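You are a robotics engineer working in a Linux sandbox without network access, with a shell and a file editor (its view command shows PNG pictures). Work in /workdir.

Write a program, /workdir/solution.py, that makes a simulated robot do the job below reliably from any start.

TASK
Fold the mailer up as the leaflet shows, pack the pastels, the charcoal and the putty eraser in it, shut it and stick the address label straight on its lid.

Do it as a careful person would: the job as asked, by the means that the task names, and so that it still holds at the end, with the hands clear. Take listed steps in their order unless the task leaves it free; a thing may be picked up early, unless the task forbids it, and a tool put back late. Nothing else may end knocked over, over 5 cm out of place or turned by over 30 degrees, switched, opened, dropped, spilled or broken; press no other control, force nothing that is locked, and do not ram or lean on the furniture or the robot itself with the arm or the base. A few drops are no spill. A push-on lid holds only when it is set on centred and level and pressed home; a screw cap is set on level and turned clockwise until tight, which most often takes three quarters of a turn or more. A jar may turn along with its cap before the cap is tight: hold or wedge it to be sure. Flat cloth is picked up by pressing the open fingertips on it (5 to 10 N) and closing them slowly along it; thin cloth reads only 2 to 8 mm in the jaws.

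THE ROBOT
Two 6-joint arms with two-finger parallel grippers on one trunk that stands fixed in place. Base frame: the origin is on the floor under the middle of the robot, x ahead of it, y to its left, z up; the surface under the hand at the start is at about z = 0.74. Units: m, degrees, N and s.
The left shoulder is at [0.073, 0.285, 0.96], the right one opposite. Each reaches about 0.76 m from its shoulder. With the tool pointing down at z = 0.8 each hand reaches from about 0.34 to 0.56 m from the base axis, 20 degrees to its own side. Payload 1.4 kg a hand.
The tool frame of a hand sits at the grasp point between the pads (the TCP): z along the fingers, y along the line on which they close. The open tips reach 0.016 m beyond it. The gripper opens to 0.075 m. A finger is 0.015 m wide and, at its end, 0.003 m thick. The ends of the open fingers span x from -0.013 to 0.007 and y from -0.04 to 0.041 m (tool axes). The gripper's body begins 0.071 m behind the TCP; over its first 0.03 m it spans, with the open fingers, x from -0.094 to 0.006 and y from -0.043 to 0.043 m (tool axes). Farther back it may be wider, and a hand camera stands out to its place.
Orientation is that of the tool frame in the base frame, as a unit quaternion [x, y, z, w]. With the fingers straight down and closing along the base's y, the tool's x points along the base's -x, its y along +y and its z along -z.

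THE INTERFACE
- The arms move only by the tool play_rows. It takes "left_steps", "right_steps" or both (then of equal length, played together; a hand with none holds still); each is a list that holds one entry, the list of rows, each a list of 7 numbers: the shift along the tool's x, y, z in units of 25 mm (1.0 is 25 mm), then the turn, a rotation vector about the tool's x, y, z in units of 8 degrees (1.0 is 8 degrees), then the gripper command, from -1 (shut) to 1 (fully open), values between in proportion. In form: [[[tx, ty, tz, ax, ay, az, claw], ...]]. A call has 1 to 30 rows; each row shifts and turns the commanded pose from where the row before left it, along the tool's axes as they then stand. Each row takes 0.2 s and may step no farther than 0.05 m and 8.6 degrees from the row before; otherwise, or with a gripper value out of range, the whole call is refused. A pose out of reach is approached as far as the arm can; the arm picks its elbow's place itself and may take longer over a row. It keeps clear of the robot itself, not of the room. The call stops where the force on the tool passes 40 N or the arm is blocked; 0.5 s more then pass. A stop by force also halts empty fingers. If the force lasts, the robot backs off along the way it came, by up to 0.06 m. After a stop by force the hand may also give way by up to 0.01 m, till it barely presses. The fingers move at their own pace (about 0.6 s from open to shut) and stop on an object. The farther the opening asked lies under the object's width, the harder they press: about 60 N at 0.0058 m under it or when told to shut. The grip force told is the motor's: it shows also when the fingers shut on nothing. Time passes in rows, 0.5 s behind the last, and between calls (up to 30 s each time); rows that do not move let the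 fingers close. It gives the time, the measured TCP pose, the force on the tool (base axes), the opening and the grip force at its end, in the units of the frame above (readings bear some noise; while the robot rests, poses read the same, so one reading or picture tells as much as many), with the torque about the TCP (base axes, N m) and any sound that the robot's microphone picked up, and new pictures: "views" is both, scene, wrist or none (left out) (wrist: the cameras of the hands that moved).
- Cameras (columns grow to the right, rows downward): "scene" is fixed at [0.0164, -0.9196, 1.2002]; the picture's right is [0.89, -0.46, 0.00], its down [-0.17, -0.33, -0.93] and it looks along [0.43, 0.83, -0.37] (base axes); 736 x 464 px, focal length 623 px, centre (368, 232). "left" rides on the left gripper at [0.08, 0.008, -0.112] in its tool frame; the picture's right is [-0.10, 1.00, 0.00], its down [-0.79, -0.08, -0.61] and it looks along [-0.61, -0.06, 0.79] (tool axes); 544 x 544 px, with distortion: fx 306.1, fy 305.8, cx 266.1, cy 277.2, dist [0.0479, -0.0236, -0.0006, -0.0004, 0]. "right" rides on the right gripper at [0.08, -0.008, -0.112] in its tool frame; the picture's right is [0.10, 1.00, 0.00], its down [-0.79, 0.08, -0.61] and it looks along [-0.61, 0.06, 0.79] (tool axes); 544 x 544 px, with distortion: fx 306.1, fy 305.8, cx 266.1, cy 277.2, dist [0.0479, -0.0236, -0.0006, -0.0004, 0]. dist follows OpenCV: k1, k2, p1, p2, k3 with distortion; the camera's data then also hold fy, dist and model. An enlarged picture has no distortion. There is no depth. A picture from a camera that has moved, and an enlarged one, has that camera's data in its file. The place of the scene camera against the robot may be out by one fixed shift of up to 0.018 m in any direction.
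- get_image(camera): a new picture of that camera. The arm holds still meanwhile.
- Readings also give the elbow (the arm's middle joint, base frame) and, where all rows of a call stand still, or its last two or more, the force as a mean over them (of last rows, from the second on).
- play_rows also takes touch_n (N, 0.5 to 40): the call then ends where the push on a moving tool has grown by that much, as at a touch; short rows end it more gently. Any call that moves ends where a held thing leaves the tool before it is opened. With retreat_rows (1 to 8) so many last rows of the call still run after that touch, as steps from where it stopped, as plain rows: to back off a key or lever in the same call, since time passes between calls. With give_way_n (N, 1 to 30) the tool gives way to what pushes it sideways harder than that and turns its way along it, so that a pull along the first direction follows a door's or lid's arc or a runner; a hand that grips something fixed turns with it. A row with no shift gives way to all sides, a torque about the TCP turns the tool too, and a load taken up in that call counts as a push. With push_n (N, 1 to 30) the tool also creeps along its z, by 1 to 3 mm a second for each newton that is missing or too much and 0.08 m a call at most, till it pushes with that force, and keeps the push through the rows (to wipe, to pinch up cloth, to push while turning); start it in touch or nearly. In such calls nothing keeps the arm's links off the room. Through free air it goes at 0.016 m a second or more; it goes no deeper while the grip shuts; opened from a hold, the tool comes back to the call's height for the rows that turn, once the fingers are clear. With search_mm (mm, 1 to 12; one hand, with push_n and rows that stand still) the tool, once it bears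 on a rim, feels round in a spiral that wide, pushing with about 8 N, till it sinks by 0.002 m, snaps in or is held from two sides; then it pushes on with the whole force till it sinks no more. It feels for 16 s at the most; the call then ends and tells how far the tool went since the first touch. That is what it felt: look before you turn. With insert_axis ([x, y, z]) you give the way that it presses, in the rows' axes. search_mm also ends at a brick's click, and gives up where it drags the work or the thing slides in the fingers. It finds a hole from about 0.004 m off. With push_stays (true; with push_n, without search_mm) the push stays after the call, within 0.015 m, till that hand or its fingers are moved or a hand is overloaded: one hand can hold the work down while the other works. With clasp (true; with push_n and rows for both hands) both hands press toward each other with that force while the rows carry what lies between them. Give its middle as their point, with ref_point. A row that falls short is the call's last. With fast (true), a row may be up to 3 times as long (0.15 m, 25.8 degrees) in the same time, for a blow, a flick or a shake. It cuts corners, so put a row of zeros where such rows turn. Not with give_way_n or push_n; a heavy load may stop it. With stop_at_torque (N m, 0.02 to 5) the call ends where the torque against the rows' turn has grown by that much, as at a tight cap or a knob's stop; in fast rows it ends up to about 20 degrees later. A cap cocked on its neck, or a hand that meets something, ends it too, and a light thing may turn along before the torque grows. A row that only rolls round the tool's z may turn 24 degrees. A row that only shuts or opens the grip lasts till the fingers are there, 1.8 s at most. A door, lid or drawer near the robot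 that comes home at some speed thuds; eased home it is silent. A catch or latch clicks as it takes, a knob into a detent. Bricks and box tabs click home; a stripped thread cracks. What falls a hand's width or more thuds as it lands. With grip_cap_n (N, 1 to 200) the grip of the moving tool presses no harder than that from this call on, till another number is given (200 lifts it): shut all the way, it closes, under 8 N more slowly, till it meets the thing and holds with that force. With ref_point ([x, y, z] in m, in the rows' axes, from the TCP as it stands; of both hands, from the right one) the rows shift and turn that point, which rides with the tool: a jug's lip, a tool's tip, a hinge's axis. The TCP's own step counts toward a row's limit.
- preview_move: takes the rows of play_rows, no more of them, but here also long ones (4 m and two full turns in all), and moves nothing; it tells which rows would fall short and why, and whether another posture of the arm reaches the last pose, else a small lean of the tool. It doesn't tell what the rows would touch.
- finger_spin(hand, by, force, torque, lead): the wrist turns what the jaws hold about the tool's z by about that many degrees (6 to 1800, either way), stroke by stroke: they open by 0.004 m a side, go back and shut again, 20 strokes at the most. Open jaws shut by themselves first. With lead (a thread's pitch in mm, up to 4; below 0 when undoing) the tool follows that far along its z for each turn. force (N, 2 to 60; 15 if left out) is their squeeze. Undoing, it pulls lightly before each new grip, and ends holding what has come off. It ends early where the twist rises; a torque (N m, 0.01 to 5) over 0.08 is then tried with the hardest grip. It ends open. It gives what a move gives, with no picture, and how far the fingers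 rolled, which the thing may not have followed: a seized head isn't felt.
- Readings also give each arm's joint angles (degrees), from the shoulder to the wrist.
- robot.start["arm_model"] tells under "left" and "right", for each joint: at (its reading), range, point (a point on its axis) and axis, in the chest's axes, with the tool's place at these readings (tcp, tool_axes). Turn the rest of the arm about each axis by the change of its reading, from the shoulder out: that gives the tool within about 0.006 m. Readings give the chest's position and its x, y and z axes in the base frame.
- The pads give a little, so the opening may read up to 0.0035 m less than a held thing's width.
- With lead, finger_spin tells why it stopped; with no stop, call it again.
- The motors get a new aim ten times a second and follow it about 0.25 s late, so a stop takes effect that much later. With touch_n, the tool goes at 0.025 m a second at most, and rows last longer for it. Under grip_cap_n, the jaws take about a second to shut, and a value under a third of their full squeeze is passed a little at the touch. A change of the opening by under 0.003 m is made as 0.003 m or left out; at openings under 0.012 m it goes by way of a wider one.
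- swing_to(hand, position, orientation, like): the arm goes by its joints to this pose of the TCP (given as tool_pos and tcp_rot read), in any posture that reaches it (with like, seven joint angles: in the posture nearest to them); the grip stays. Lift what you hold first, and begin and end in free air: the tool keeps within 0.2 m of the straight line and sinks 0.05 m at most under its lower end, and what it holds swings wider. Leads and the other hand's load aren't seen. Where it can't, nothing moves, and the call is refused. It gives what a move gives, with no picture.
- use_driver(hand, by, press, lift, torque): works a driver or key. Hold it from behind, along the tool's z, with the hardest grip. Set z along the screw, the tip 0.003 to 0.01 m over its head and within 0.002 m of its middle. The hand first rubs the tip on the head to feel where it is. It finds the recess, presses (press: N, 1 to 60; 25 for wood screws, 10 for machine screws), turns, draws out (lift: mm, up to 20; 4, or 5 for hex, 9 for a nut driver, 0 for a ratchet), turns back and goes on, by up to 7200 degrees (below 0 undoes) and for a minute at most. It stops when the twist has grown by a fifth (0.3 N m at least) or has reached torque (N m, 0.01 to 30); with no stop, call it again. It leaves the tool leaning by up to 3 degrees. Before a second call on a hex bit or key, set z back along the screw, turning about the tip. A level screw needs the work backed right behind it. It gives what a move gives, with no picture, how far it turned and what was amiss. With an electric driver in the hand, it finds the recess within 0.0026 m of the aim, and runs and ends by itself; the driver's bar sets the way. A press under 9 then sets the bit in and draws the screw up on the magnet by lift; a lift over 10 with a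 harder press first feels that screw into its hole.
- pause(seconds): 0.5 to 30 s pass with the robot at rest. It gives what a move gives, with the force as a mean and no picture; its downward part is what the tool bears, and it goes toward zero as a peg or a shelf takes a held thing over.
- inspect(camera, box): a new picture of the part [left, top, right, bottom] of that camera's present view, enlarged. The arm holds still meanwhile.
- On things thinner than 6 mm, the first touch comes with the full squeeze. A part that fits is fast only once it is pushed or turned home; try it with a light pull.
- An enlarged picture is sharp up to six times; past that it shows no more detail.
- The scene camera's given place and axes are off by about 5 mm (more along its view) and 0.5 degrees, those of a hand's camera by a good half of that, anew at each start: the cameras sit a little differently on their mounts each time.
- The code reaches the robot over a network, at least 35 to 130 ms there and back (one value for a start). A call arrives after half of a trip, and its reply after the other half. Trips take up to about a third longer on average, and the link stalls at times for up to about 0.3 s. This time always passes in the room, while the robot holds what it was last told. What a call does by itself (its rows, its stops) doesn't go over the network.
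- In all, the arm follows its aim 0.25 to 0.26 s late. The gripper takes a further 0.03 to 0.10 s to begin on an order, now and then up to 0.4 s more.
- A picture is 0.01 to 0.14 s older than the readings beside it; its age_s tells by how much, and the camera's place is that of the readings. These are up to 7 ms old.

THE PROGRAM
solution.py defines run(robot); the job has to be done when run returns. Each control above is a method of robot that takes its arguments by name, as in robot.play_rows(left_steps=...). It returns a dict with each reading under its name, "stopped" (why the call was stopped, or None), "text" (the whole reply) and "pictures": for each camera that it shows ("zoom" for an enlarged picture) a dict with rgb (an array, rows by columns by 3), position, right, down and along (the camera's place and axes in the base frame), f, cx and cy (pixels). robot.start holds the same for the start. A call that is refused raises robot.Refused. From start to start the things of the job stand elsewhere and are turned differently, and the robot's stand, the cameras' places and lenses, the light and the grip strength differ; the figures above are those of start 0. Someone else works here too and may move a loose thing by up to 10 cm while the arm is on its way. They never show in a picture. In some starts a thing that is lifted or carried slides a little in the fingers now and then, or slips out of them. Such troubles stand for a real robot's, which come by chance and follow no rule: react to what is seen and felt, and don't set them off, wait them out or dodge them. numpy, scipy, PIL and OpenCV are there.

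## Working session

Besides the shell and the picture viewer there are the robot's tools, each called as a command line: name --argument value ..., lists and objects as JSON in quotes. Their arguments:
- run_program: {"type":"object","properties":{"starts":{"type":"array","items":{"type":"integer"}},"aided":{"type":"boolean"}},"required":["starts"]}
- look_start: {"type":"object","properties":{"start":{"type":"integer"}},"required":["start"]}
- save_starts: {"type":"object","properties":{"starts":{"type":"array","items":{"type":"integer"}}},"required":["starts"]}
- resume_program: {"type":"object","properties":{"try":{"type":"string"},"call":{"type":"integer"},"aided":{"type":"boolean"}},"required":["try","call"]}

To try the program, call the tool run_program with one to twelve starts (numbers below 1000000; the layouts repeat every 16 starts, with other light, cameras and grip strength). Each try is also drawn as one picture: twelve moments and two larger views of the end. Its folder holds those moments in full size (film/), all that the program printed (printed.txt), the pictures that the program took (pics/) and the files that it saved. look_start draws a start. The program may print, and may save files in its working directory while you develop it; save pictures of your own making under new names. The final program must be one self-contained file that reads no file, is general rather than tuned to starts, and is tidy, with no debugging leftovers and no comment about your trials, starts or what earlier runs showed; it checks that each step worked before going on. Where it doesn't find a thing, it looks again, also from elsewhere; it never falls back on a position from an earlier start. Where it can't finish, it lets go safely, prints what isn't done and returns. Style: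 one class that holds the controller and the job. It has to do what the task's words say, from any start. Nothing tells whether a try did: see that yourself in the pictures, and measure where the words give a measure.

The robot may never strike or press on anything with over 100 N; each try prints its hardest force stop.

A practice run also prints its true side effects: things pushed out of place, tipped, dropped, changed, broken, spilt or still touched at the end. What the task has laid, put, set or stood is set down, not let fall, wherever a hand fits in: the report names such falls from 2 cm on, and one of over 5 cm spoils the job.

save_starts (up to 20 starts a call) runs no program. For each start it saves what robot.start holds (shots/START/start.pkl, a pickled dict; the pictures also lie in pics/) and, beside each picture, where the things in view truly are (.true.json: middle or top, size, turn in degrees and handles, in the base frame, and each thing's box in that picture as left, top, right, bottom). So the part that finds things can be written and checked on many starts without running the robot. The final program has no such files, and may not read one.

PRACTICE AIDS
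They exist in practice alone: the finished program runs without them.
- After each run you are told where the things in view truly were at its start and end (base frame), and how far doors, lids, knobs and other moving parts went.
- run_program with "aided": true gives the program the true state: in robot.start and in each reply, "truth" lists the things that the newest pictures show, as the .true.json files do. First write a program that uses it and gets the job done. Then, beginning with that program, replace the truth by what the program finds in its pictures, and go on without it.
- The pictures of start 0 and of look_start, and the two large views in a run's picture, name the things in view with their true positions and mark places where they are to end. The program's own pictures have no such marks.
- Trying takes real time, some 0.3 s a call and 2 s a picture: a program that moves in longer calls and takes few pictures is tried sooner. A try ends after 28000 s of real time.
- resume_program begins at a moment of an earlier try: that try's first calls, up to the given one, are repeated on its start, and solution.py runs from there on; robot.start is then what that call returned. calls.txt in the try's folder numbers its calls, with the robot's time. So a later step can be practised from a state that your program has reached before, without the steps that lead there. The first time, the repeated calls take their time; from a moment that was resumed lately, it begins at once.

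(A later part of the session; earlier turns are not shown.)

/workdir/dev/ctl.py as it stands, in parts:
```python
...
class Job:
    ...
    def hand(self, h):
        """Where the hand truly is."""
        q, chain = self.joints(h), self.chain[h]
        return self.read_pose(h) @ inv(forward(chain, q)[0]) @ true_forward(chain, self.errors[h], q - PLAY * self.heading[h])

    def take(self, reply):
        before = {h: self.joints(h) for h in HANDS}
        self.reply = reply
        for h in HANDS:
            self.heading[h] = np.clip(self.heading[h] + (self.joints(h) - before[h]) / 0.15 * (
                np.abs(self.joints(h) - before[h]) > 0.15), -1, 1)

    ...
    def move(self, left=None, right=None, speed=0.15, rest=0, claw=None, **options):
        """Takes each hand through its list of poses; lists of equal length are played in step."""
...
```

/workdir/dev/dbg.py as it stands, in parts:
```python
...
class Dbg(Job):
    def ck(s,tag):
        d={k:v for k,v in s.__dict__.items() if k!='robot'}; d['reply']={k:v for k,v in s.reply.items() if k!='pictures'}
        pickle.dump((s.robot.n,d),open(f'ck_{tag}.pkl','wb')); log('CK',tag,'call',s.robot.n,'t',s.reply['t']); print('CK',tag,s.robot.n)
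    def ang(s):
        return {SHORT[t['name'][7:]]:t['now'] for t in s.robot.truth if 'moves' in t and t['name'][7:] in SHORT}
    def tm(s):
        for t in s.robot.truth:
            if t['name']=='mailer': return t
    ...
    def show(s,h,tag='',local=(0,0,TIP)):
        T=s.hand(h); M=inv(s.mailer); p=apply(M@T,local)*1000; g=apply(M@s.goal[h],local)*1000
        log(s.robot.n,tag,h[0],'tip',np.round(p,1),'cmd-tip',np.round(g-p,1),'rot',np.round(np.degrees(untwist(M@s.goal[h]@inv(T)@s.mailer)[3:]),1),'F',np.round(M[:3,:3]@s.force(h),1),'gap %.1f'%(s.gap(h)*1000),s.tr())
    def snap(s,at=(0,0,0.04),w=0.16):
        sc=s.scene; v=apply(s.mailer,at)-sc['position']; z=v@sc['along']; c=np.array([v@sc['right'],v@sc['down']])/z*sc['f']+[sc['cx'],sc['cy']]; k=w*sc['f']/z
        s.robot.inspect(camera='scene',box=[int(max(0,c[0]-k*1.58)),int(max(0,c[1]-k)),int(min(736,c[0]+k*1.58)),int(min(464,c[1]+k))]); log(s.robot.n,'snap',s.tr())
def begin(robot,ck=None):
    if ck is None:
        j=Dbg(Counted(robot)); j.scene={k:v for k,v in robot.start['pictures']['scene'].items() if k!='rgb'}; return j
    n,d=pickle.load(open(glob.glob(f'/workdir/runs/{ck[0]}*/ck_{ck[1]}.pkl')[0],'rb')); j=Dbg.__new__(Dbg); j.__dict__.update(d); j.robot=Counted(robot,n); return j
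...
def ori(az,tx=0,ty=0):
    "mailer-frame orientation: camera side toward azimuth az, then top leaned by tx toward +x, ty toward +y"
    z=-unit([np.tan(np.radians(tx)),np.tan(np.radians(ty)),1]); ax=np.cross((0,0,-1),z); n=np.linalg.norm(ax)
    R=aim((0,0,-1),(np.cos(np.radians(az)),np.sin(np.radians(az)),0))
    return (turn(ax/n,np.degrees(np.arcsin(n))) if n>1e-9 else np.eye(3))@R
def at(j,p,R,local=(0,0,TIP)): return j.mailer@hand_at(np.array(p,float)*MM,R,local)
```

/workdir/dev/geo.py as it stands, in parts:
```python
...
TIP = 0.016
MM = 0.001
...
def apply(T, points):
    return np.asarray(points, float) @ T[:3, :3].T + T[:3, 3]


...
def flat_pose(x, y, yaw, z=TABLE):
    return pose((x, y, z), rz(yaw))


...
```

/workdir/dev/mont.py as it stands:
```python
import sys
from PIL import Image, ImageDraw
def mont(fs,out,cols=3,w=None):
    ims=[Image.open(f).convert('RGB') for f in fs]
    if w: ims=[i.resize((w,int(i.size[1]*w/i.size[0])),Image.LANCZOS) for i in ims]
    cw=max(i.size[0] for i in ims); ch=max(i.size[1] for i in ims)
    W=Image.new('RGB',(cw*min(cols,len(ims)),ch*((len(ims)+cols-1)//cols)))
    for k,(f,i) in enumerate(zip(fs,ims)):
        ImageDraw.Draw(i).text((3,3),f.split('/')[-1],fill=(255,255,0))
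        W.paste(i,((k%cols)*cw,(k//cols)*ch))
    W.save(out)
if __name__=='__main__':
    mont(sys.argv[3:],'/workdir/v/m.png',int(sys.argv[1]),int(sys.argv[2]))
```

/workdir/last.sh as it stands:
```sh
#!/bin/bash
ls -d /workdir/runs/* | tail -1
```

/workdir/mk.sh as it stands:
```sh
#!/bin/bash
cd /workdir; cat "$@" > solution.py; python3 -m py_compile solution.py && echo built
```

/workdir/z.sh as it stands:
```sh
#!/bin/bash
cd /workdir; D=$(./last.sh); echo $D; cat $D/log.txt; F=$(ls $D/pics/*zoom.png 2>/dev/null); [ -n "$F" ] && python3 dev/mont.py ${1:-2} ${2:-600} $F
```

View /workdir/start0/pics/000_scene.png

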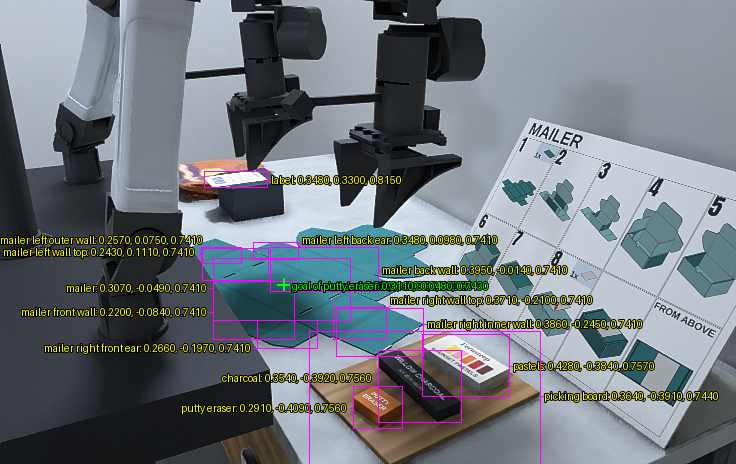

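```bash
cd /workdir && cat runs/008_start13/log.txt; cat runs/008_start13/calls.txt | tail -20; ls runs/008_start13 runs/008_start13/pics
```

```text
16 hold l tip [-61.4   6.4   2.6] cmd-tip [ 1.4  3.6 -9.6] rot [ 0.7 -0.  -0.8] F [-2.3 -2.3 16.3] gap 0.0 M(0.376,0.023,0.741,-99.0,t0) 
17 above r tip [  50.8 -139.6    6.3] cmd-tip [-0.8  2.6  1.7] rot [ 0.9 -0.   0.4] F [2.9 0.6 1.8] gap 75.0 M(0.376,0.023,0.741,-99.0,t0) 
18 down r tip [  50.2 -139.1   -1.9] cmd-tip [-0.2  2.1  0.4] rot [ 0.7 -0.2  0.2] F [ 0.2 -1.3  2.8] gap 75.0 M(0.376,0.023,0.741,-99.0,t0) 
19 snap M(0.376,0.023,0.741,-99.0,t0) 
CK edge call 19 t 29.4
20  r tip [  51.1 -132.4   -2.1] cmd-tip [-1.1  2.4  0.6] rot [0.7 0.  0.3] F [ 3.6 -1.   1.8] gap 75.0 M(0.376,0.023,0.741,-99.0,t0) 
21  r tip [  50.9 -128.9   -1.7] cmd-tip [-0.9  4.9  0.2] rot [1.  0.  0.6] F [ 4.3 -3.1  1.6] gap 75.0 M(0.376,0.023,0.741,-99.0,t0) 
22  r tip [  51.4 -127.6   -1.5] cmd-tip [-1.4 11.6  0.5] rot [2.6 0.1 0.5] F [ 4.  -5.3  1.8] gap 75.0 M(0.376,0.023,0.741,-99.0,t0) 
23  r tip [  51.6 -127.3   -0.2] cmd-tip [-1.6 11.3  4.2] rot [2.5 0.3 0.3] F [-1.2 -3.9 -3.1] gap 75.0 M(0.376,0.023,0.741,-99.0,t0) front=1
24  r tip [  52.1 -127.     4.1] cmd-tip [-2.1 11.   4.9] rot [2.7 0.4 0.3] F [-0.1 -3.  -5.2] gap 75.0 M(0.377,0.023,0.741,-98.0,t0) front=4
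25  r tip [  52.3 -119.    11.2] cmd-tip [-2.3  5.   3.8] rot [1.1 0.4 0.3] F [-0.8 -0.  -3.3] gap 75.0 M(0.377,0.022,0.741,-98.0,t0) front=1
26  r tip [  48.8 -112.1   22. ] cmd-tip [1.2 2.1 3. ] rot [ 0.7 -0.3  0.2] F [ 0.3 -0.6 -2. ] gap 75.0 M(0.377,0.022,0.741,-98.0,t0) front=1
27 snap M(0.377,0.022,0.741,-98.0,t0) front=1
8 7.7 s get_image
9 10.1 s play_rows
10 13.1 s play_rows
11 13.2 s get_image
12 15.9 s play_rows
13 15.9 s get_image
14 18.7 s play_rows
15 23.5 s play_rows
16 24.3 s play_rows
17 28.3 s play_rows
18 29.4 s play_rows
19 29.5 s inspect
20 30.5 s play_rows
21 31.2 s play_rows
22 32.2 s play_rows
23 33.0 s play_rows
24 33.7 s play_rows
25 34.7 s play_rows
26 35.6 s play_rows
27 35.7 s inspect
runs/008_start13:
calls.txt
ck_edge.pkl
film
film.png
log.txt
pics
printed.txt
solution.py

runs/008_start13/pics:
025_zoom.json
025_zoom.png
034_zoom.json
034_zoom.png
```

```bash
cd /workdir && python3 -c "
import numpy as np,json,glob
P=np.load('dev/poses.npy')
for s in range(16):
    d=json.load(open(f'shots/{s}/pics/000_scene.true.json'))
    d=d if isinstance(d,list) else d['things']
    g={t['name']:t for t in d}
    f=lambda n:(g[n]['centre'][:2],g[n]['yaw']) if n in g else None
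    print(s,np.round(P[s],3),'lab',f('label'),'board',f('picking board'))
"
```

```text
0 [ 3.0700e-01 -4.9000e-02 -6.8116e+01] lab ([0.348, 0.33], -90.0) board ([0.364, -0.391], -84.0)
1 [  0.401   0.117 -87.878] lab ([0.348, 0.48], -90.0) board ([0.376, -0.254], -114.0)
2 [ 3.3600e-01 -4.8000e-02 -6.1728e+01] lab ([0.348, 0.28], -90.0) board ([0.321, -0.418], -87.0)
3 [ 3.45000e-01  9.80000e-02 -1.06266e+02] lab ([0.398, 0.43], -90.0) board ([0.437, -0.337], -99.0)
4 [  0.277   0.12  -95.356] lab ([0.348, 0.43], -90.0) board ([0.356, -0.326], -110.0)
5 [ 2.5200e-01  3.2000e-02 -7.1665e+01] lab ([0.298, 0.38], -90.0) board ([0.329, -0.307], -70.0)
6 [ 3.0400e-01  4.2000e-02 -7.2652e+01] lab ([0.348, 0.43], -90.0) board ([0.361, -0.354], -94.0)
7 [  0.454  -0.063 -57.168] lab ([0.448, 0.33], -90.0) board ([0.48, -0.446], -111.0)
8 [  0.415   0.09  -89.86 ] lab ([0.398, 0.43], -90.0) board ([0.407, -0.306], -126.0)
9 [ 2.9400e-01  7.0000e-03 -9.5764e+01] lab ([0.348, 0.38], -90.0) board ([0.398, -0.332], -89.0)
10 [ 3.0000e-01  1.1000e-02 -9.4736e+01] lab ([0.298, 0.33], -90.0) board None
11 [ 3.5300e-01  5.5000e-02 -9.3757e+01] lab ([0.398, 0.38], -90.0) board ([0.373, -0.362], -91.0)
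12 [ 2.5300e-01  2.2000e-02 -9.5526e+01] lab ([0.298, 0.38], -90.0) board ([0.305, -0.402], -93.0)
13 [ 3.7600e-01  2.3000e-02 -9.8997e+01] lab ([0.398, 0.38], -90.0) board ([0.439, -0.315], -76.0)
14 [  0.439   0.079 -70.661] lab ([0.448, 0.43], -90.0) board ([0.452, -0.281], -105.0)
15 [ 3.32000e-01  6.20000e-02 -1.00452e+02] lab ([0.298, 0.38], -90.0) board ([0.319, -0.342], -87.0)
```

```bash
cd /workdir && cat > dev/e.py <<'EOF'
def exp(robot):
    j=begin(robot,('007','cal'))
    RL=ori(150,-25,15)
    j.move(left=[at(j,(-30,40,80),RL),at(j,(-30,40,10),RL)],claw={'left':-1},rest=1); j.move(left=at(j,(-30,40,-10),RL)); j.show('left','hold')
    RR=ori(0,10,-25)
    s=np.sign(-RR[1,1]); f=(0,0.0375*s,TIP); X=50
    j.move(right=[at(j,(X,-137,80),RR,f),at(j,(X,-137,-6),RR,f)],claw={'right':1},rest=1); j.show('right','down',f)
    j.ck('edge')
    arc=lambda t,r=52:at(j,(X,-59-r*np.cos(np.radians(t)),r*np.sin(np.radians(t))),RR,f)
    j.move(right=[at(j,(X,-110,-5),RR,f),arc(20),arc(35)],speed=0.1); j.show('right','35',f)
    j.snap((20,-60,20)*np.array(MM),0.12)
    last=35
    for t in (60,90,115,140):
        j.move(right=[arc(u) for u in range(last+10,t,10)]+[arc(t)],speed=0.1); j.show('right',str(t),f)
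        j.take(j.robot.pause(seconds=1)); j.show('right','held',f)
        if t in(90,140): j.snap((20,-60,20)*np.array(MM),0.12)
        last=max(t-60,10)
        j.move(right=[arc(u) for u in range(t-10,last,-10)]+[arc(last)],speed=0.1); j.show('right','released',f)
        j.take(j.robot.pause(seconds=5)); j.show('right','5s',f)
    j.take(j.robot.pause(seconds=30)); j.show('right','30s',f)
    j.snap((20,-60,20)*np.array(MM),0.12)
EOF
./mk.sh dev/geo.py dev/ctl.py dev/dbg.py dev/e.py
```

```text
built
```

resume_program --try "007_start13" --call 14 --aided true

```text
start 13: the program ran to its end; ended at 104 s after 25 calls; force stops 0; side effects: kit mailer is still touched; picture: runs/009_start13/film.png
truly, at the start (base frame, m): mailer middle [0.376, 0.023, 0.741], turned -99.0 degrees; pastels middle [0.502, -0.299, 0.757], turned -73.0 degrees; mailer inside top [0.38, 0.023, 0.743], turned -99.0 degrees; charcoal middle [0.429, -0.317, 0.756], turned -79.0 degrees; putty eraser middle [0.369, -0.342, 0.756], turned -68.0 degrees; label middle [0.398, 0.38, 0.815], turned -90.0 degrees; mailer front wall middle [0.283, 0.038, 0.741], turned to 0.0 degrees (shut 90.0, open 0.0); mailer right inner wall middle [0.343, -0.185, 0.741], turned to 0.0 degrees (shut 90.0, open 0.0); mailer right wall top middle [0.349, -0.147, 0.741], turned to 0.0 degrees (shut 90.0, open 0.0); mailer left front ear middle [0.303, 0.158, 0.741], turned to -0.0 degrees (shut 90.0, open 0.0); mailer right outer wall middle [0.355, -0.109, 0.741], turned to -0.0 degrees (shut 90.0, open 0.0); mailer right front ear middle [0.265, -0.082, 0.741], turned to -0.0 degrees (shut 90.0, open 0.0); picking board middle [0.439, -0.315, 0.744], turned -76.0 degrees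; mailer left outer wall middle [0.397, 0.156, 0.741], turned to -0.0 degrees (shut 90.0, open 0.0); mailer right back ear middle [0.449, -0.111, 0.741], turned to 0.0 degrees (shut 90.0, open 0.0); mailer left wall top middle [0.403, 0.194, 0.741], turned to 0.0 degrees (shut 90.0, open 0.0)
truly, at the end (base frame, m): mailer middle [0.377, 0.022, 0.741], turned -98.0 degrees; pastels middle [0.502, -0.299, 0.757], turned -73.0 degrees; mailer inside top [0.381, 0.021, 0.743], turned -98.0 degrees; charcoal middle [0.429, -0.317, 0.756], turned -79.0 degrees; putty eraser middle [0.369, -0.342, 0.756], turned -68.0 degrees; label middle [0.398, 0.38, 0.815], turned -90.0 degrees; mailer back wall middle [0.471, 0.008, 0.741], turned to 0.0 degrees (shut 90.0, open 0.0); mailer left back ear middle [0.487, 0.129, 0.742], turned to 0.0 degrees (shut 90.0, open 0.0); mailer left outer wall middle [0.396, 0.154, 0.741], turned to 0.0 degrees (shut 90.0, open 0.0); mailer front wall middle [0.284, 0.035, 0.742], turned to 0.0 degrees (shut 90.0, open 0.0); mailer right front ear middle [0.268, -0.085, 0.742], turned to 0.0 degrees (shut 90.0, open 0.0); mailer right outer wall middle [0.358, -0.111, 0.742], turned to 0.0 degrees (shut 90.0, open 0.0); mailer left wall top middle [0.402, 0.193, 0.742], turned to -0.0 degrees (shut 90.0, open 0.0); mailer right wall top middle [0.353, -0.149, 0.742], turned to -0.0 degrees (shut 90.0, open 0.0); mailer lid middle [0.563, -0.005, 0.741], turned to -0.0 degrees (shut 90.0, open 0.0); mailer left front ear middle [0.302, 0.155, 0.742], turned to 0.0 degrees (shut 90.0, open 0.0)
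truly, parts that move: mailer front wall turns from 90 (shut) to 0 (open) degrees: 0 at the start, 0 to 0 on the way, 0 at the end; mailer right inner wall turns from 90 (shut) to 0 (open) degrees: 0 at the start, 0 to 0 on the way, 0 at the end; mailer right wall top turns from 90 (shut) to 0 (open) degrees: 0 at the start, 0 to 0 on the way, -0 at the end; mailer left front ear turns from 90 (shut) to 0 (open) degrees: -0 at the start, -0 to -0 on the way, 0 at the end; mailer right outer wall turns from 90 (shut) to 0 (open) degrees: -0 at the start, -0 to -0 on the way, 0 at the end; mailer right front ear turns from 90 (shut) to 0 (open) degrees: -0 at the start, -0 to -0 on the way, 0 at the end; mailer left outer wall turns from 90 (shut) to 0 (open) degrees: -0 at the start, -0 to -0 on the way, 0 at the end; mailer right back ear turns from 90 (shut) to 0 (open) degrees: 0 at the start, 0 to 0 on the way, 0 at the end
CK edge 17
```

```bash
cd /workdir && ./z.sh 2 520
```

```text
/workdir/runs/009_start13
16 hold l tip [-30.8  36.7   2. ] cmd-tip [  0.8   3.3 -12. ] rot [ 0.8  0.  -0.5] F [-2.8 -2.5 17.8] gap 0.0 M(0.376,0.023,0.741,-99.0,t0) 
17 down r tip [  51.  -139.8   -6.9] cmd-tip [-1.   2.8  0.9] rot [0.8 0.1 0.3] F [0.6 1.  2.5] gap 75.0 M(0.376,0.023,0.741,-99.0,t0) 
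CK edge call 17 t 28.0
18 35 r tip [  49.8 -105.1   26.3] cmd-tip [0.2 3.5 3.5] rot [1.  0.1 0.3] F [-1.1 -0.5 -1.8] gap 75.0 M(0.377,0.022,0.741,-98.0,t0) 
19 snap M(0.377,0.022,0.741,-98.0,t0) 
20 60 r tip [ 49.  -85.   42.6] cmd-tip [1.  0.  2.5] rot [ 0.  -0.3  0.5] F [-0.9 -0.2 -3. ] gap 75.0 M(0.377,0.022,0.741,-98.0,t0) 
21 held r tip [ 49.3 -85.   42.7] cmd-tip [0.7 0.  2.4] rot [ 0.  -0.1  0.3] F [-0.3 -0.6 -2.1] gap 75.0 M(0.377,0.022,0.741,-98.0,t0) 
22 released r tip [  52.  -111.7   10.9] cmd-tip [-2.   1.5 -1.8] rot [ 0.7  0.4 -0.6] F [0.9 1.4 1.5] gap 75.0 M(0.377,0.022,0.741,-98.0,t0) 
23 5s r tip [  50.4 -111.1   10.7] cmd-tip [-0.4  0.9 -1.6] rot [ 0.5  0.1 -0.4] F [-0.7  0.6  1.8] gap 75.0 M(0.377,0.022,0.741,-98.0,t0) 
24 90 r tip [ 47.8 -56.3  53. ] cmd-tip [ 2.2 -2.7 -1. ] rot [-0.5 -0.5  0.9] F [ 3.3 -1.9  0.2] gap 75.0 M(0.377,0.022,0.741,-98.0,t0) 
25 held r tip [ 48.  -57.   52.7] cmd-tip [ 2.  -2.  -0.7] rot [-0.4 -0.4  0.6] F [ 3.8 -1.7  0.1] gap 75.0 M(0.377,0.022,0.741,-98.0,t0) 
26 snap M(0.377,0.022,0.741,-98.0,t0) 
27 released r tip [  51.4 -105.1   27.9] cmd-tip [-1.4  1.1 -1.9] rot [ 0.8  0.4 -0.8] F [1.1 0.2 3. ] gap 75.0 M(0.377,0.022,0.741,-98.0,t0) 
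28 5s r tip [  50.7 -104.9   27.8] cmd-tip [-0.7  0.8 -1.8] rot [ 0.5  0.2 -0.6] F [ 0.5 -0.1  1. ] gap 75.0 M(0.377,0.022,0.741,-98.0,t0) 
29 115 r tip [ 51.6 -37.4  48.2] cmd-tip [-1.6  0.4 -1.1] rot [-0.1  0.4  0.7] F [ 3.9 -2.2  1.2] gap 75.0 M(0.377,0.022,0.741,-98.0,t0) 
30 held r tip [ 51.5 -37.4  48.1] cmd-tip [-1.5  0.4 -1. ] rot [-0.   0.4  0.4] F [ 2.8 -1.8  1.8] gap 75.0 M(0.377,0.022,0.741,-98.0,t0) 
31 released r tip [ 52.8 -90.   40.3] cmd-tip [-2.8  1.2  2.3] rot [ 0.8  0.8 -0.8] F [-2.9  0.7 -1.6] gap 75.0 M(0.377,0.022,0.741,-98.0,t0) 
32 5s r tip [ 51.7 -89.3  40.5] cmd-tip [-1.7  0.5  2.1] rot [ 0.6  0.4 -0.6] F [-2.6  1.5 -0.1] gap 75.0 M(0.377,0.022,0.741,-98.0,t0) 
33 140 r tip [ 50.8 -22.7  40.8] cmd-tip [-0.8  3.6 -7.4] rot [-0.6  0.6 -0. ] F [ 13.  -20.4  20.1] gap 74.3 M(0.377,0.022,0.741,-98.0,t0) 
34 held r tip [ 50.5 -22.3  40.7] cmd-tip [-0.5  3.2 -7.3] rot [-0.6  0.4  0. ] F [ 12.7 -19.5  20.1] gap 74.3 M(0.377,0.022,0.741,-98.0,t0) 
35 snap M(0.377,0.022,0.741,-98.0,t0) 
36 released r tip [ 49.1 -68.5  50.5] cmd-tip [0.9 0.5 0.7] rot [ 0.5 -0.2 -0.8] F [-3.6  1.4 -1.3] gap 75.0 M(0.377,0.022,0.741,-98.0,t0) 
37 5s r tip [ 50.3 -69.   50.5] cmd-tip [-0.3  0.9  0.7] rot [ 0.4 -0.1 -0.5] F [ 0.7  0.4 -2.2] gap 75.0 M(0.377,0.022,0.741,-98.0,t0) 
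38 30s r tip [ 50.3 -69.   50.5] cmd-tip [-0.3  0.9  0.7] rot [ 0.4 -0.1 -0.5] F [ 1.1 -0.2 -1.7] gap 75.0 M(0.377,0.022,0.741,-98.0,t0) 
39 snap M(0.377,0.022,0.741,-98.0,t0) 
```

View /workdir/v/m.png

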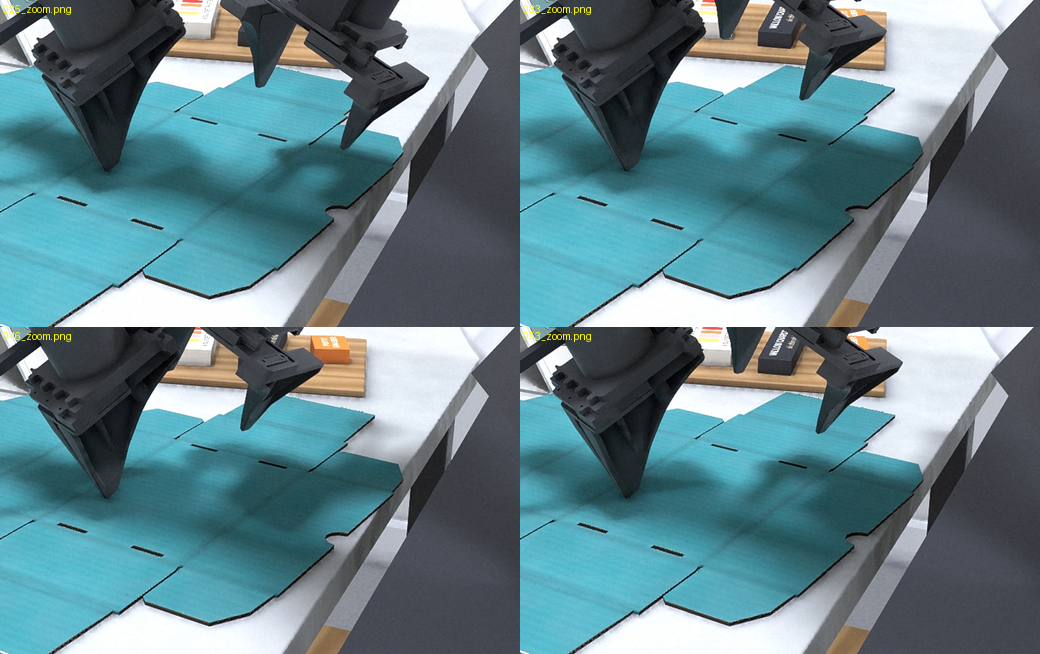

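```bash
cd /workdir && cat > dev/e.py <<'EOF'
def exp(robot):
    j=begin(robot,('007','cal'))
    RL=ori(150,-25,15)
    j.move(left=[at(j,(0,70,80),RL),at(j,(0,70,10),RL)],claw={'left':-1},rest=1); j.move(left=at(j,(0,70,-3),RL)); j.show('left','hold')
    p0=apply(j.hand('left'),(0,0,TIP))
    for y in (55,40,25):
        j.move(left=at(j,(0,y,-3),RL),speed=0.05); j.show('left','drag')
    j.move(left=at(j,(0,45,30),RL),speed=0.05); j.show('left','up')
    m=j.tm(); j.mailer=flat_pose(m['centre'][0],m['centre'][1],m['yaw'])
    RL=ori(150,-35,25)
    j.move(left=[at(j,(-60,40,30),RL),at(j,(-60,40,-10),RL)]); j.show('left','hold')
    RR=ori(0,20,-25)
    s=np.sign(-RR[1,1]); f=(0,0.0375*s,TIP); X=40
    j.move(right=[at(j,(X,-142,80),RR,f),at(j,(X,-142,-15),RR,f)],claw={'right':1},rest=1); j.show('right','down',f)
    j.ck('edge')
    j.snap((20,-100,0)*np.array(MM),0.08)
    for y,z in((-120,-15),(-115,-15),(-115,-10),(-115,-5),(-113,0),(-112,5),(-110,10),(-108,15),(-105,20),(-100,25)):
        j.move(right=at(j,(X,y,z),RR,f),speed=0.05); j.show('right','',f)
    j.snap((20,-100,20)*np.array(MM),0.08)
EOF
./mk.sh dev/geo.py dev/ctl.py dev/dbg.py dev/e.py
```

```text
built
```

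resume_program --try "007_start13" --call 14 --aided true

```text
start 13: the program ran to its end; ended at 41 s after 20 calls; force stops 0; side effects: kit mailer is still touched; picture: runs/010_start13/film.png
truly, at the start (base frame, m): mailer middle [0.376, 0.023, 0.741], turned -99.0 degrees; pastels middle [0.502, -0.299, 0.757], turned -73.0 degrees; mailer inside top [0.38, 0.023, 0.743], turned -99.0 degrees; charcoal middle [0.429, -0.317, 0.756], turned -79.0 degrees; putty eraser middle [0.369, -0.342, 0.756], turned -68.0 degrees; label middle [0.398, 0.38, 0.815], turned -90.0 degrees; mailer front wall middle [0.283, 0.038, 0.741], turned to 0.0 degrees (shut 90.0, open 0.0); mailer right inner wall middle [0.343, -0.185, 0.741], turned to 0.0 degrees (shut 90.0, open 0.0); mailer right wall top middle [0.349, -0.147, 0.741], turned to 0.0 degrees (shut 90.0, open 0.0); mailer left front ear middle [0.303, 0.158, 0.741], turned to -0.0 degrees (shut 90.0, open 0.0); mailer right outer wall middle [0.355, -0.109, 0.741], turned to -0.0 degrees (shut 90.0, open 0.0); mailer right front ear middle [0.265, -0.082, 0.741], turned to -0.0 degrees (shut 90.0, open 0.0); picking board middle [0.439, -0.315, 0.744], turned -76.0 degrees; mailer left outer wall middle [0.397, 0.156, 0.741], turned to -0.0 degrees (shut 90.0, open 0.0); mailer right back ear middle [0.449, -0.111, 0.741], turned to 0.0 degrees (shut 90.0, open 0.0); mailer left wall top middle [0.403, 0.194, 0.741], turned to 0.0 degrees (shut 90.0, open 0.0)
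truly, at the end (base frame, m): mailer middle [0.36, 0.02, 0.741], turned -99.0 degrees; pastels middle [0.502, -0.299, 0.757], turned -73.0 degrees; mailer inside top [0.364, 0.019, 0.743], turned -99.0 degrees; charcoal middle [0.429, -0.317, 0.756], turned -79.0 degrees; putty eraser middle [0.369, -0.342, 0.756], turned -68.0 degrees; label middle [0.398, 0.38, 0.815], turned -90.0 degrees; mailer left outer wall middle [0.381, 0.152, 0.741], turned to 0.0 degrees (shut 90.0, open 0.0); mailer left back ear middle [0.471, 0.125, 0.742], turned to 0.0 degrees (shut 90.0, open 0.0); mailer back wall middle [0.453, 0.005, 0.741], turned to 0.0 degrees (shut 90.0, open 0.0); mailer left wall top middle [0.387, 0.19, 0.742], turned to -0.0 degrees (shut 90.0, open 0.0); mailer front wall middle [0.267, 0.035, 0.742], turned to -0.0 degrees (shut 90.0, open 0.0); mailer right front ear middle [0.249, -0.085, 0.742], turned to 0.0 degrees (shut 90.0, open 0.0); mailer left front ear middle [0.287, 0.154, 0.742], turned to 0.0 degrees (shut 90.0, open 0.0); mailer left inner wall middle [0.393, 0.228, 0.742], turned to -0.0 degrees (shut 90.0, open 0.0); mailer left lid wing middle [0.563, 0.102, 0.742], turned to 0.0 degrees (shut 90.0, open 0.0); mailer lid middle [0.545, -0.01, 0.741], turned to -0.0 degrees (shut 90.0, open 0.0)
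truly, parts that move: mailer front wall turns from 90 (shut) to 0 (open) degrees: 0 at the start, 0 to 0 on the way, -0 at the end; mailer right inner wall turns from 90 (shut) to 0 (open) degrees: 0 at the start, 0 to 0 on the way, 0 at the end; mailer right wall top turns from 90 (shut) to 0 (open) degrees: 0 at the start, 0 to 0 on the way, 0 at the end; mailer left front ear turns from 90 (shut) to 0 (open) degrees: -0 at the start, -0 to -0 on the way, 0 at the end; mailer right outer wall turns from 90 (shut) to 0 (open) degrees: -0 at the start, -0 to -0 on the way, 0 at the end; mailer right front ear turns from 90 (shut) to 0 (open) degrees: -0 at the start, -0 to -0 on the way, 0 at the end; mailer left outer wall turns from 90 (shut) to 0 (open) degrees: -0 at the start, -0 to -0 on the way, 0 at the end; mailer right back ear turns from 90 (shut) to 0 (open) degrees: 0 at the start, 0 to 0 on the way, 0 at the end
CK edge 22
```

```bash
cd /workdir && ./z.sh 2 520
```

```text
/workdir/runs/010_start13
16 hold l tip [-2.  67.4  3.5] cmd-tip [ 2.   2.6 -6.5] rot [ 0.4 -0.7 -0.7] F [-0.7 -0.8  6.9] gap 0.0 M(0.376,0.023,0.741,-99.0,t0) 
17 drag l tip [-2.3 64.2  2.3] cmd-tip [ 2.3 -9.2 -5.3] rot [-1.8  0.1 -0.5] F [-1.2  6.2  8.4] gap 0.0 M(0.375,0.023,0.741,-99.0,t0) 
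18 drag l tip [ 1.  57.   2.3] cmd-tip [ -1.  -17.   -5.3] rot [-3.5  0.5  0.3] F [-1.8  7.5  9.2] gap 0.0 M(0.37,0.021,0.741,-99.0,t0) 
19 drag l tip [ 3.1 46.9  1.9] cmd-tip [ -3.1 -21.9  -4.9] rot [-4.7  1.1  0.8] F [-1.5  7.3  8.9] gap 0.0 M(0.361,0.02,0.742,-99.0,t0) 
20 up l tip [ 1.4 48.2 30.3] cmd-tip [-1.4 -3.2 -0.3] rot [-1.2 -0.2  0.2] F [-1.2 -5.7  1.2] gap 0.0 M(0.36,0.02,0.742,-99.0,t0) 
21 hold l tip [-61.4  35.3   2.9] cmd-tip [  1.4   4.7 -12.9] rot [ 1.5 -0.3 -1.2] F [-5.1  0.1 18.4] gap 0.0 M(0.36,0.02,0.741,-99.0,t0) 
   # 22 play_rows  right hand out of reach, approached as far as the arm can: row 13 (row 13: the arm would meet the robot's body; short by 0.017 m and 0.0 degrees)
22 down r tip [  42.7 -143.8   73.7] cmd-tip [0. 0. 0.] rot [0. 0. 0.] F [ 0.9 -1.3  2.4] gap 75.0 M(0.36,0.02,0.741,-99.0,t0) 
CK edge call 22 t 33.3
23 snap M(0.36,0.02,0.741,-99.0,t0) 
   # 24 play_rows  right hand out of reach, approached as far as the arm can: row 1 (row 1: the arm would meet the robot's body; short by 0.008 m and 0.0 degrees)
24  r tip [  41.  -143.5   73.1] cmd-tip [0. 0. 0.] rot [0. 0. 0.] F [ 0.5 -0.7  2.8] gap 75.0 M(0.36,0.02,0.741,-99.0,t0) 
   # 25 play_rows  right hand out of reach, approached as far as the arm can: row 1 (row 1: the arm would meet the robot's body; short by 0.01 m and 0.0 degrees)
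25  r tip [  41.1 -143.2   73.2] cmd-tip [0. 0. 0.] rot [ 0. -0.  0.] F [ 0.1 -0.4  1.9] gap 75.0 M(0.36,0.02,0.741,-99.0,t0) 
   # 26 play_rows  right hand out of reach, approached as far as the arm can: row 1 (row 1: the arm would meet the robot's body; short by 0.01 m and 0.0 degrees)
26  r tip [  41.1 -143.2   73.2] cmd-tip [0. 0. 0.] rot [ 0. -0.  0.] F [-0.  -0.5  2.1] gap 75.0 M(0.36,0.02,0.741,-99.0,t0) 
   # 27 play_rows  right hand out of reach, approached as far as the arm can: row 1 (row 1: the arm would meet the robot's body; short by 0.009 m and 0.0 degrees)
27  r tip [  41.1 -143.2   73.2] cmd-tip [0. 0. 0.] rot [ 0. -0.  0.] F [-0.2 -0.3  2.2] gap 75.0 M(0.36,0.02,0.741,-99.0,t0) 
   # 28 play_rows  right hand out of reach, approached as far as the arm can: row 1 (row 1: the arm would meet the robot's body; short by 0.01 m and 0.0 degrees)
28  r tip [  41.1 -143.2   73.2] cmd-tip [0. 0. 0.] rot [ 0. -0.  0.] F [-0.5 -0.2  0.9] gap 75.0 M(0.36,0.02,0.741,-99.0,t0) 
   # 29 play_rows  right hand out of reach, approached as far as the arm can: row 1 (row 1: the arm would meet the robot's body; short by 0.01 m and 0.0 degrees)
29  r tip [  41.1 -143.2   73.2] cmd-tip [0. 0. 0.] rot [ 0. -0.  0.] F [-0.4  0.4  1.8] gap 75.0 M(0.36,0.02,0.741,-99.0,t0) 
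   # 30 play_rows  right hand out of reach, approached as far as the arm can: row 1 (row 1: the arm would meet the robot's body; short by 0.009 m and 0.0 degrees)
30  r tip [  41.1 -143.2   73.2] cmd-tip [0. 0. 0.] rot [ 0. -0.  0.] F [ 0.2 -0.2  2.2] gap 75.0 M(0.36,0.02,0.741,-99.0,t0) 
   # 31 play_rows  right hand out of reach, approached as far as the arm can: row 1 (row 1: the arm would meet the robot's body; short by 0.01 m and 0.0 degrees)
31  r tip [  41.1 -143.2   73.2] cmd-tip [0. 0. 0.] rot [ 0. -0.  0.] F [0.1 0.6 2. ] gap 75.0 M(0.36,0.02,0.741,-99.0,t0) 
   # 32 play_rows  right hand out of reach, approached as far as the arm can: row 1 (row 1: the arm would meet the robot's body; short by 0.01 m and 0.0 degrees)
32  r tip [  41.1 -143.2   73.2] cmd-tip [0. 0. 0.] rot [ 0. -0.  0.] F [0.6 0.6 1.7] gap 75.0 M(0.36,0.02,0.741,-99.0,t0) 
   # 33 play_rows  right hand out of reach, approached as far as the arm can: row 1 (row 1: the arm would meet the robot's body; short by 0.009 m and 0.0 degrees)
33  r tip [  41.1 -143.2   73.2] cmd-tip [0. 0. 0.] rot [ 0. -0.  0.] F [-0.5  0.3  1.2] gap 75.0 M(0.36,0.02,0.741,-99.0,t0) 
34 snap M(0.36,0.02,0.741,-99.0,t0) 
```

```bash
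cd /workdir && ls runs/010_start13/film; python3 dev/mont.py 2 700 $(ls runs/010_start13/film/*.png | tail -2)
```

```text
00_16s.png
01_16s.png
02_23s.png
03_23s.png
04_29s.png
05_29s.png
06_34s.png
07_34s.png
08_40s.png
09_40s.png
10_41s.png
11_41s.png
```

View /workdir/v/m.png

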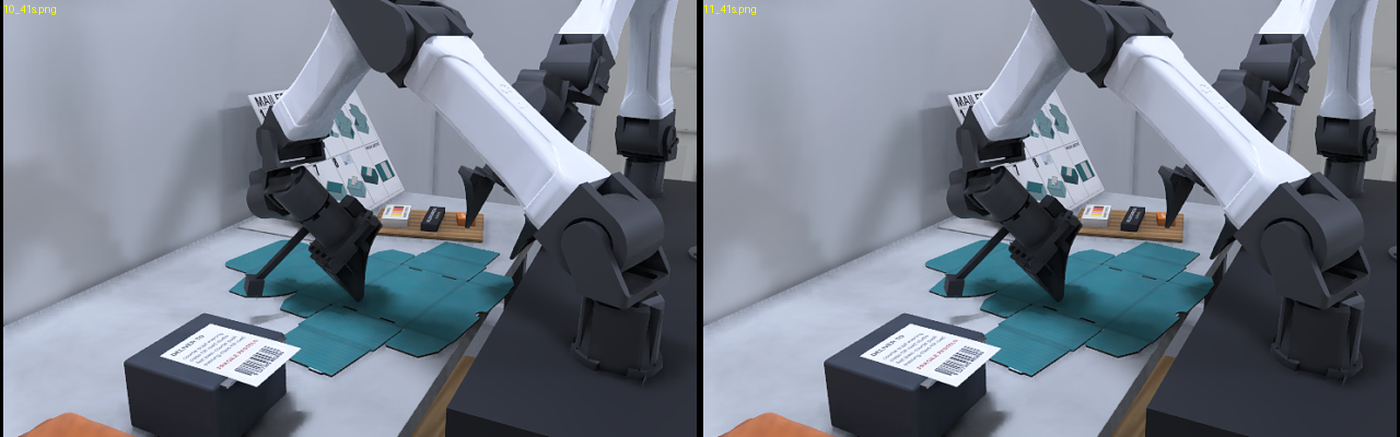

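```bash
cd /workdir && cat > dev/e.py <<'EOF'
def exp(robot):
    j=begin(robot,('007','cal'))
    RL=ori(180,-15,0)
    j.move(left=[at(j,(0,0,80),RL),at(j,(0,0,10),RL)],claw={'left':-1},rest=1); j.move(left=at(j,(0,0,-12),RL)); j.show('left','hold')
    j.ck('hold')
    for lean,op,pre in((20,1,20),(0,1,20),(40,1,20),(10,-1,20),(20,1,35)):
        RR=ori(-90,lean,0)
        s=np.sign(RR[0,1]); f=(0,0.0375*s*(op>0),TIP); Y=0
        j.move(right=[at(j,(252,Y,40),RR,f),at(j,(252,Y,6),RR,f)],claw={'right':op},rest=1)
        j.move(right=at(j,(252,Y,-3),RR,f),speed=0.03); j.show('right',f'--{lean} {op} {pre} down',f)
        j.move(right=at(j,(244-pre,Y,-3),RR,f),speed=0.06); j.show('right','push',f)
        j.move(right=at(j,(244-pre,Y,18),RR,f),speed=0.11); j.show('right','lift',f)
        j.snap((200,0,20)*np.array(MM),0.06)
        j.take(j.robot.pause(seconds=2)); j.show('right','wait',f)
        j.move(right=at(j,(255,Y,18),RR,f),speed=0.11); j.show('right','off',f)
        if j.ang().get('outerR',0)>1: break
EOF
./mk.sh dev/geo.py dev/ctl.py dev/dbg.py dev/e.py
```

```text
built
```

resume_program --try "007_start13" --call 14 --aided true

```text
start 13: the program ran to its end; ended at 67 s after 37 calls; force stops 1, the hardest at 46 N; side effects: kit mailer is still touched; picture: runs/011_start13/film.png
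truly, at the start (base frame, m): mailer middle [0.376, 0.023, 0.741], turned -99.0 degrees; pastels middle [0.502, -0.299, 0.757], turned -73.0 degrees; mailer inside top [0.38, 0.023, 0.743], turned -99.0 degrees; charcoal middle [0.429, -0.317, 0.756], turned -79.0 degrees; putty eraser middle [0.369, -0.342, 0.756], turned -68.0 degrees; label middle [0.398, 0.38, 0.815], turned -90.0 degrees; mailer front wall middle [0.283, 0.038, 0.741], turned to 0.0 degrees (shut 90.0, open 0.0); mailer right inner wall middle [0.343, -0.185, 0.741], turned to 0.0 degrees (shut 90.0, open 0.0); mailer right wall top middle [0.349, -0.147, 0.741], turned to 0.0 degrees (shut 90.0, open 0.0); mailer left front ear middle [0.303, 0.158, 0.741], turned to -0.0 degrees (shut 90.0, open 0.0); mailer right outer wall middle [0.355, -0.109, 0.741], turned to -0.0 degrees (shut 90.0, open 0.0); mailer right front ear middle [0.265, -0.082, 0.741], turned to -0.0 degrees (shut 90.0, open 0.0); picking board middle [0.439, -0.315, 0.744], turned -76.0 degrees; mailer left outer wall middle [0.397, 0.156, 0.741], turned to -0.0 degrees (shut 90.0, open 0.0); mailer right back ear middle [0.449, -0.111, 0.741], turned to 0.0 degrees (shut 90.0, open 0.0); mailer left wall top middle [0.403, 0.194, 0.741], turned to 0.0 degrees (shut 90.0, open 0.0)
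truly, at the end (base frame, m): mailer middle [0.382, 0.047, 0.741], turned -99.0 degrees; pastels middle [0.502, -0.299, 0.757], turned -73.0 degrees; mailer inside top [0.386, 0.046, 0.743], turned -99.0 degrees; charcoal middle [0.429, -0.317, 0.756], turned -79.0 degrees; putty eraser middle [0.369, -0.342, 0.756], turned -68.0 degrees; label middle [0.398, 0.38, 0.815], turned -90.0 degrees; mailer right inner wall middle [0.35, -0.162, 0.743], turned to 0.9 degrees (shut 90.0, open 0.0); mailer right wall top middle [0.356, -0.124, 0.742], turned to 0.8 degrees (shut 90.0, open 0.0); mailer front wall middle [0.289, 0.061, 0.742], turned to 0.0 degrees (shut 90.0, open 0.0); mailer back wall middle [0.476, 0.032, 0.742], turned to 0.0 degrees (shut 90.0, open 0.0); mailer right outer wall middle [0.362, -0.086, 0.742], turned to 0.0 degrees (shut 90.0, open 0.0); mailer right front ear middle [0.272, -0.059, 0.742], turned to 0.0 degrees (shut 90.0, open 0.0); mailer right back ear middle [0.456, -0.087, 0.742], turned to 0.0 degrees (shut 90.0, open 0.0); mailer left outer wall middle [0.403, 0.179, 0.742], turned to 0.0 degrees (shut 90.0, open 0.0); picking board middle [0.439, -0.315, 0.744], turned -76.0 degrees; mailer left front ear middle [0.309, 0.181, 0.742], turned to 0.0 degrees (shut 90.0, open 0.0)
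truly, parts that move: mailer front wall turns from 90 (shut) to 0 (open) degrees: 0 at the start, 0 to 0 on the way, 0 at the end; mailer right inner wall turns from 90 (shut) to 0 (open) degrees: 0 at the start, 0 to 3.5 on the way, 0.9 at the end; mailer right wall top turns from 90 (shut) to 0 (open) degrees: 0 at the start, -0.1 to 3.6 on the way, 0.8 at the end; mailer left front ear turns from 90 (shut) to 0 (open) degrees: -0 at the start, -0 to -0 on the way, 0 at the end; mailer right outer wall turns from 90 (shut) to 0 (open) degrees: -0 at the start, -0 to 4.4 on the way, 0 at the end; mailer right front ear turns from 90 (shut) to 0 (open) degrees: -0 at the start, -0 to -0 on the way, 0 at the end; mailer left outer wall turns from 90 (shut) to 0 (open) degrees: -0 at the start, -0 to -0 on the way, 0 at the end; mailer right back ear turns from 90 (shut) to 0 (open) degrees: 0 at the start, 0 to 0 on the way, 0 at the end
CK hold 16
```

```bash
cd /workdir && ./z.sh 3 400
```

```text
/workdir/runs/011_start13
16 hold l tip [-2.3 -3.3  0. ] cmd-tip [  2.3   3.3 -12. ] rot [ 0.2 -0.7 -0.7] F [-0.7 -2.  25. ] gap 0.0 M(0.376,0.023,0.741,-99.0,t0) 
CK hold call 16 t 23.5
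18 --20 1 20 down r tip [256.5   0.8  -1.1] cmd-tip [-4.5 -0.8 -1.9] rot [-0.3  0.6 -0.2] F [-0.3 -1.3  2. ] gap 75.0 M(0.376,0.023,0.741,-99.0,t0) 
19 push r tip [243.8  -2.1  -2.2] cmd-tip [-19.8   2.1  -0.8] rot [-0.   4.6 -1. ] F [ 9.  -1.5 11.6] gap 75.0 M(0.376,0.023,0.741,-99.0,t0) 
20 lift r tip [241.4  -2.2  12.9] cmd-tip [-17.4   2.2   5.1] rot [-0.4  4.3 -0.9] F [ 5.6  0.3 -2.5] gap 75.0 M(0.376,0.023,0.741,-99.0,t0) innerR=3 outerR=2 topR=3
21 snap M(0.376,0.023,0.741,-99.0,t0) innerR=3 outerR=2 topR=4
22 wait r tip [241.1  -2.2  13.4] cmd-tip [-17.1   2.2   4.6] rot [-0.4  4.3 -0.9] F [ 5.8  1.4 -3.2] gap 75.0 M(0.376,0.023,0.741,-99.0,t0) innerR=4 outerR=2 topR=4
23 off r tip [255.   -0.2  18.3] cmd-tip [-0.   0.2 -0.3] rot [0.2 1.  0.7] F [-0.6  2.5 -1.7] gap 75.0 M(0.376,0.023,0.741,-99.0,t0) innerR=1 topR=1
25 --0 1 20 down r tip [252.8  -1.8  -0.4] cmd-tip [-0.8  1.8 -2.6] rot [ 0.5 -0.3 -0.3] F [ 0.7 -0.6  4.7] gap 75.0 M(0.376,0.023,0.741,-99.0,t0) innerR=1
26 push r tip [248.2  -1.8   5.5] cmd-tip [-24.2   1.8  -8.5] rot [ 0.7  4.8 -1.9] F [10.8  1.5 18. ] gap 73.9 M(0.376,0.023,0.741,-99.0,t0) innerR=1
27 lift r tip [230.    1.7  14.1] cmd-tip [-6.  -1.7  3.9] rot [-0.2  0.9 -0.3] F [ 1.1  1.1 -1.9] gap 75.0 M(0.376,0.023,0.741,-99.0,t0) innerR=1
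28 snap M(0.376,0.023,0.741,-99.0,t0) innerR=1
29 wait r tip [228.9   0.6  14.4] cmd-tip [-4.9 -0.6  3.6] rot [-0.1  0.7 -0.3] F [ 0.5  1.4 -2.9] gap 75.0 M(0.376,0.023,0.741,-99.0,t0) innerR=1
30 off r tip [257.2  -2.8  16.3] cmd-tip [-2.2  2.8  1.7] rot [0.5 0.8 0.9] F [-2.4  2.8 -1.9] gap 75.0 M(0.376,0.023,0.741,-99.0,t0) innerR=1
32 --40 1 20 down r tip [254.   -1.1  -0.6] cmd-tip [-2.   1.1 -2.4] rot [0.6 0.7 0.6] F [ 2.6 -0.7  7.9] gap 74.9 M(0.376,0.023,0.741,-99.0,t0) innerR=1
   # 33 play_rows stopped in row 3 (right hand): the force on the tool passed its limit at 46 N (the readings are from after the stop); the commanded pose is now the measured one stops so far: 1, the hardest at 46 N | stopped in row 3 (right hand): the force on the tool passed its limit at 46 N (the readings are from after the stop); the commanded pose is now the measured one
33 push r tip [253.2  -1.8  -1. ] cmd-tip [0. 0. 0.] rot [0. 0. 0.] F [ 2.6 -0.2  7.9] gap 74.9 M(0.376,0.023,0.741,-99.0,t0) innerR=1
   # 34 play_rows  stops so far: 1, the hardest at 46 N
34 lift r tip [227.4  -2.9  12.6] cmd-tip [-3.4  2.9  5.4] rot [ 0.1  0.6 -1.1] F [ 1.3  2.4 -2.4] gap 75.0 M(0.376,0.023,0.741,-99.0,t0) innerR=1
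35 snap M(0.376,0.023,0.741,-99.0,t0) innerR=1
   # 36 pause  stops so far: 1, the hardest at 46 N
36 wait r tip [226.   -2.4  13.3] cmd-tip [-2.   2.4  4.7] rot [-0.1  0.  -1. ] F [ 0.7  3.6 -2.8] gap 75.0 M(0.376,0.023,0.741,-99.0,t0) innerR=1
   # 37 play_rows  stops so far: 1, the hardest at 46 N
37 off r tip [253.5   0.2  14.2] cmd-tip [ 1.5 -0.2  3.8] rot [ 0.   0.  -0.2] F [-1.1 -1.1 -0.8] gap 75.0 M(0.376,0.023,0.741,-99.0,t0) innerR=1
   # 38 play_rows  stops so far: 1, the hardest at 46 N
   # 39 play_rows  stops so far: 1, the hardest at 46 N
39 --10 -1 20 down r tip [250.2  -3.1  -2.1] cmd-tip [ 1.8  3.1 -0.9] rot [ 0.1 -1.1 -1.2] F [ 0.4 -1.3  5.8] gap 0.0 M(0.376,0.023,0.741,-99.0,t0) innerR=1
   # 40 play_rows  stops so far: 1, the hardest at 46 N
40 push r tip [246.8  -4.2  -3.2] cmd-tip [-22.8   4.2   0.2] rot [-0.4  5.1 -2.7] F [11.7  1.7 18.2] gap 0.0 M(0.376,0.023,0.741,-99.0,t0) innerR=1
   # 41 play_rows  stops so far: 1, the hardest at 46 N
41 lift r tip [232.1  -2.5  11.9] cmd-tip [-8.1  2.5  6.1] rot [-1.1  2.1 -1.5] F [ 2.9 -0.3 -2.3] gap 0.0 M(0.379,0.035,0.742,-99.0,t0) innerR=2 outerR=4 topR=2
42 snap M(0.379,0.036,0.741,-99.0,t0) innerR=2 outerR=4 topR=2
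   # 43 pause  stops so far: 1, the hardest at 46 N
43 wait r tip [230.2  -3.4  12.3] cmd-tip [-6.2  3.4  5.7] rot [-0.6  1.6 -1.5] F [ 1.6  0.8 -2.9] gap 0.0 M(0.38,0.037,0.741,-99.0,t0) innerR=2 outerR=4 topR=2
   # 44 play_rows  stops so far: 1, the hardest at 46 N
44 off r tip [252.4  -1.5  14.4] cmd-tip [2.6 1.5 3.6] rot [-0.1  0.2 -0. ] F [-1.9  3.2 -2.8] gap 0.0 M(0.38,0.037,0.741,-99.0,t0) innerR=1 topR=1
   # 45 play_rows  stops so far: 1, the hardest at 46 N
   # 46 play_rows  stops so far: 1, the hardest at 46 N
46 --20 1 35 down r tip [252.5  -2.   -1.7] cmd-tip [-0.5  2.  -1.3] rot [-0.1  0.1 -1.2] F [ 2.8 -0.8  8.3] gap 75.0 M(0.38,0.037,0.741,-99.0,t0) innerR=1 topR=1
   # 47 play_rows  stops so far: 1, the hardest at 46 N
47 push r tip [242.   -4.2  -2.4] cmd-tip [-33.    4.2  -0.6] rot [-0.7  7.7 -2.8] F [10.3 -0.4 12.1] gap 75.0 M(0.38,0.037,0.741,-99.0,t0) innerR=1 topR=1
   # 48 play_rows  stops so far: 1, the hardest at 46 N
48 lift r tip [218.8  -1.   12.8] cmd-tip [-9.8  1.   5.2] rot [-0.9  2.3 -1.3] F [ 2.7 -0.  -3.2] gap 75.0 M(0.382,0.046,0.741,-99.0,t0) innerR=2 outerR=4 topR=2
49 snap M(0.382,0.046,0.741,-99.0,t0) innerR=2 outerR=4 topR=3
   # 50 pause  stops so far: 1, the hardest at 46 N
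50 wait r tip [217.8  -1.7  14.2] cmd-tip [-8.8  1.7  3.8] rot [-0.6  2.  -1.2] F [ 3.  -0.6 -2.2] gap 75.0 M(0.382,0.047,0.741,-99.0,t0) innerR=2 outerR=4 topR=3
   # 51 play_rows  stops so far: 1, the hardest at 46 N
51 off r tip [254.2  -1.9  16.9] cmd-tip [0.8 1.9 1.1] rot [-0.1  0.1  0. ] F [-0.8  2.7 -3.3] gap 75.0 M(0.382,0.047,0.741,-99.0,t0) innerR=1 topR=1
```

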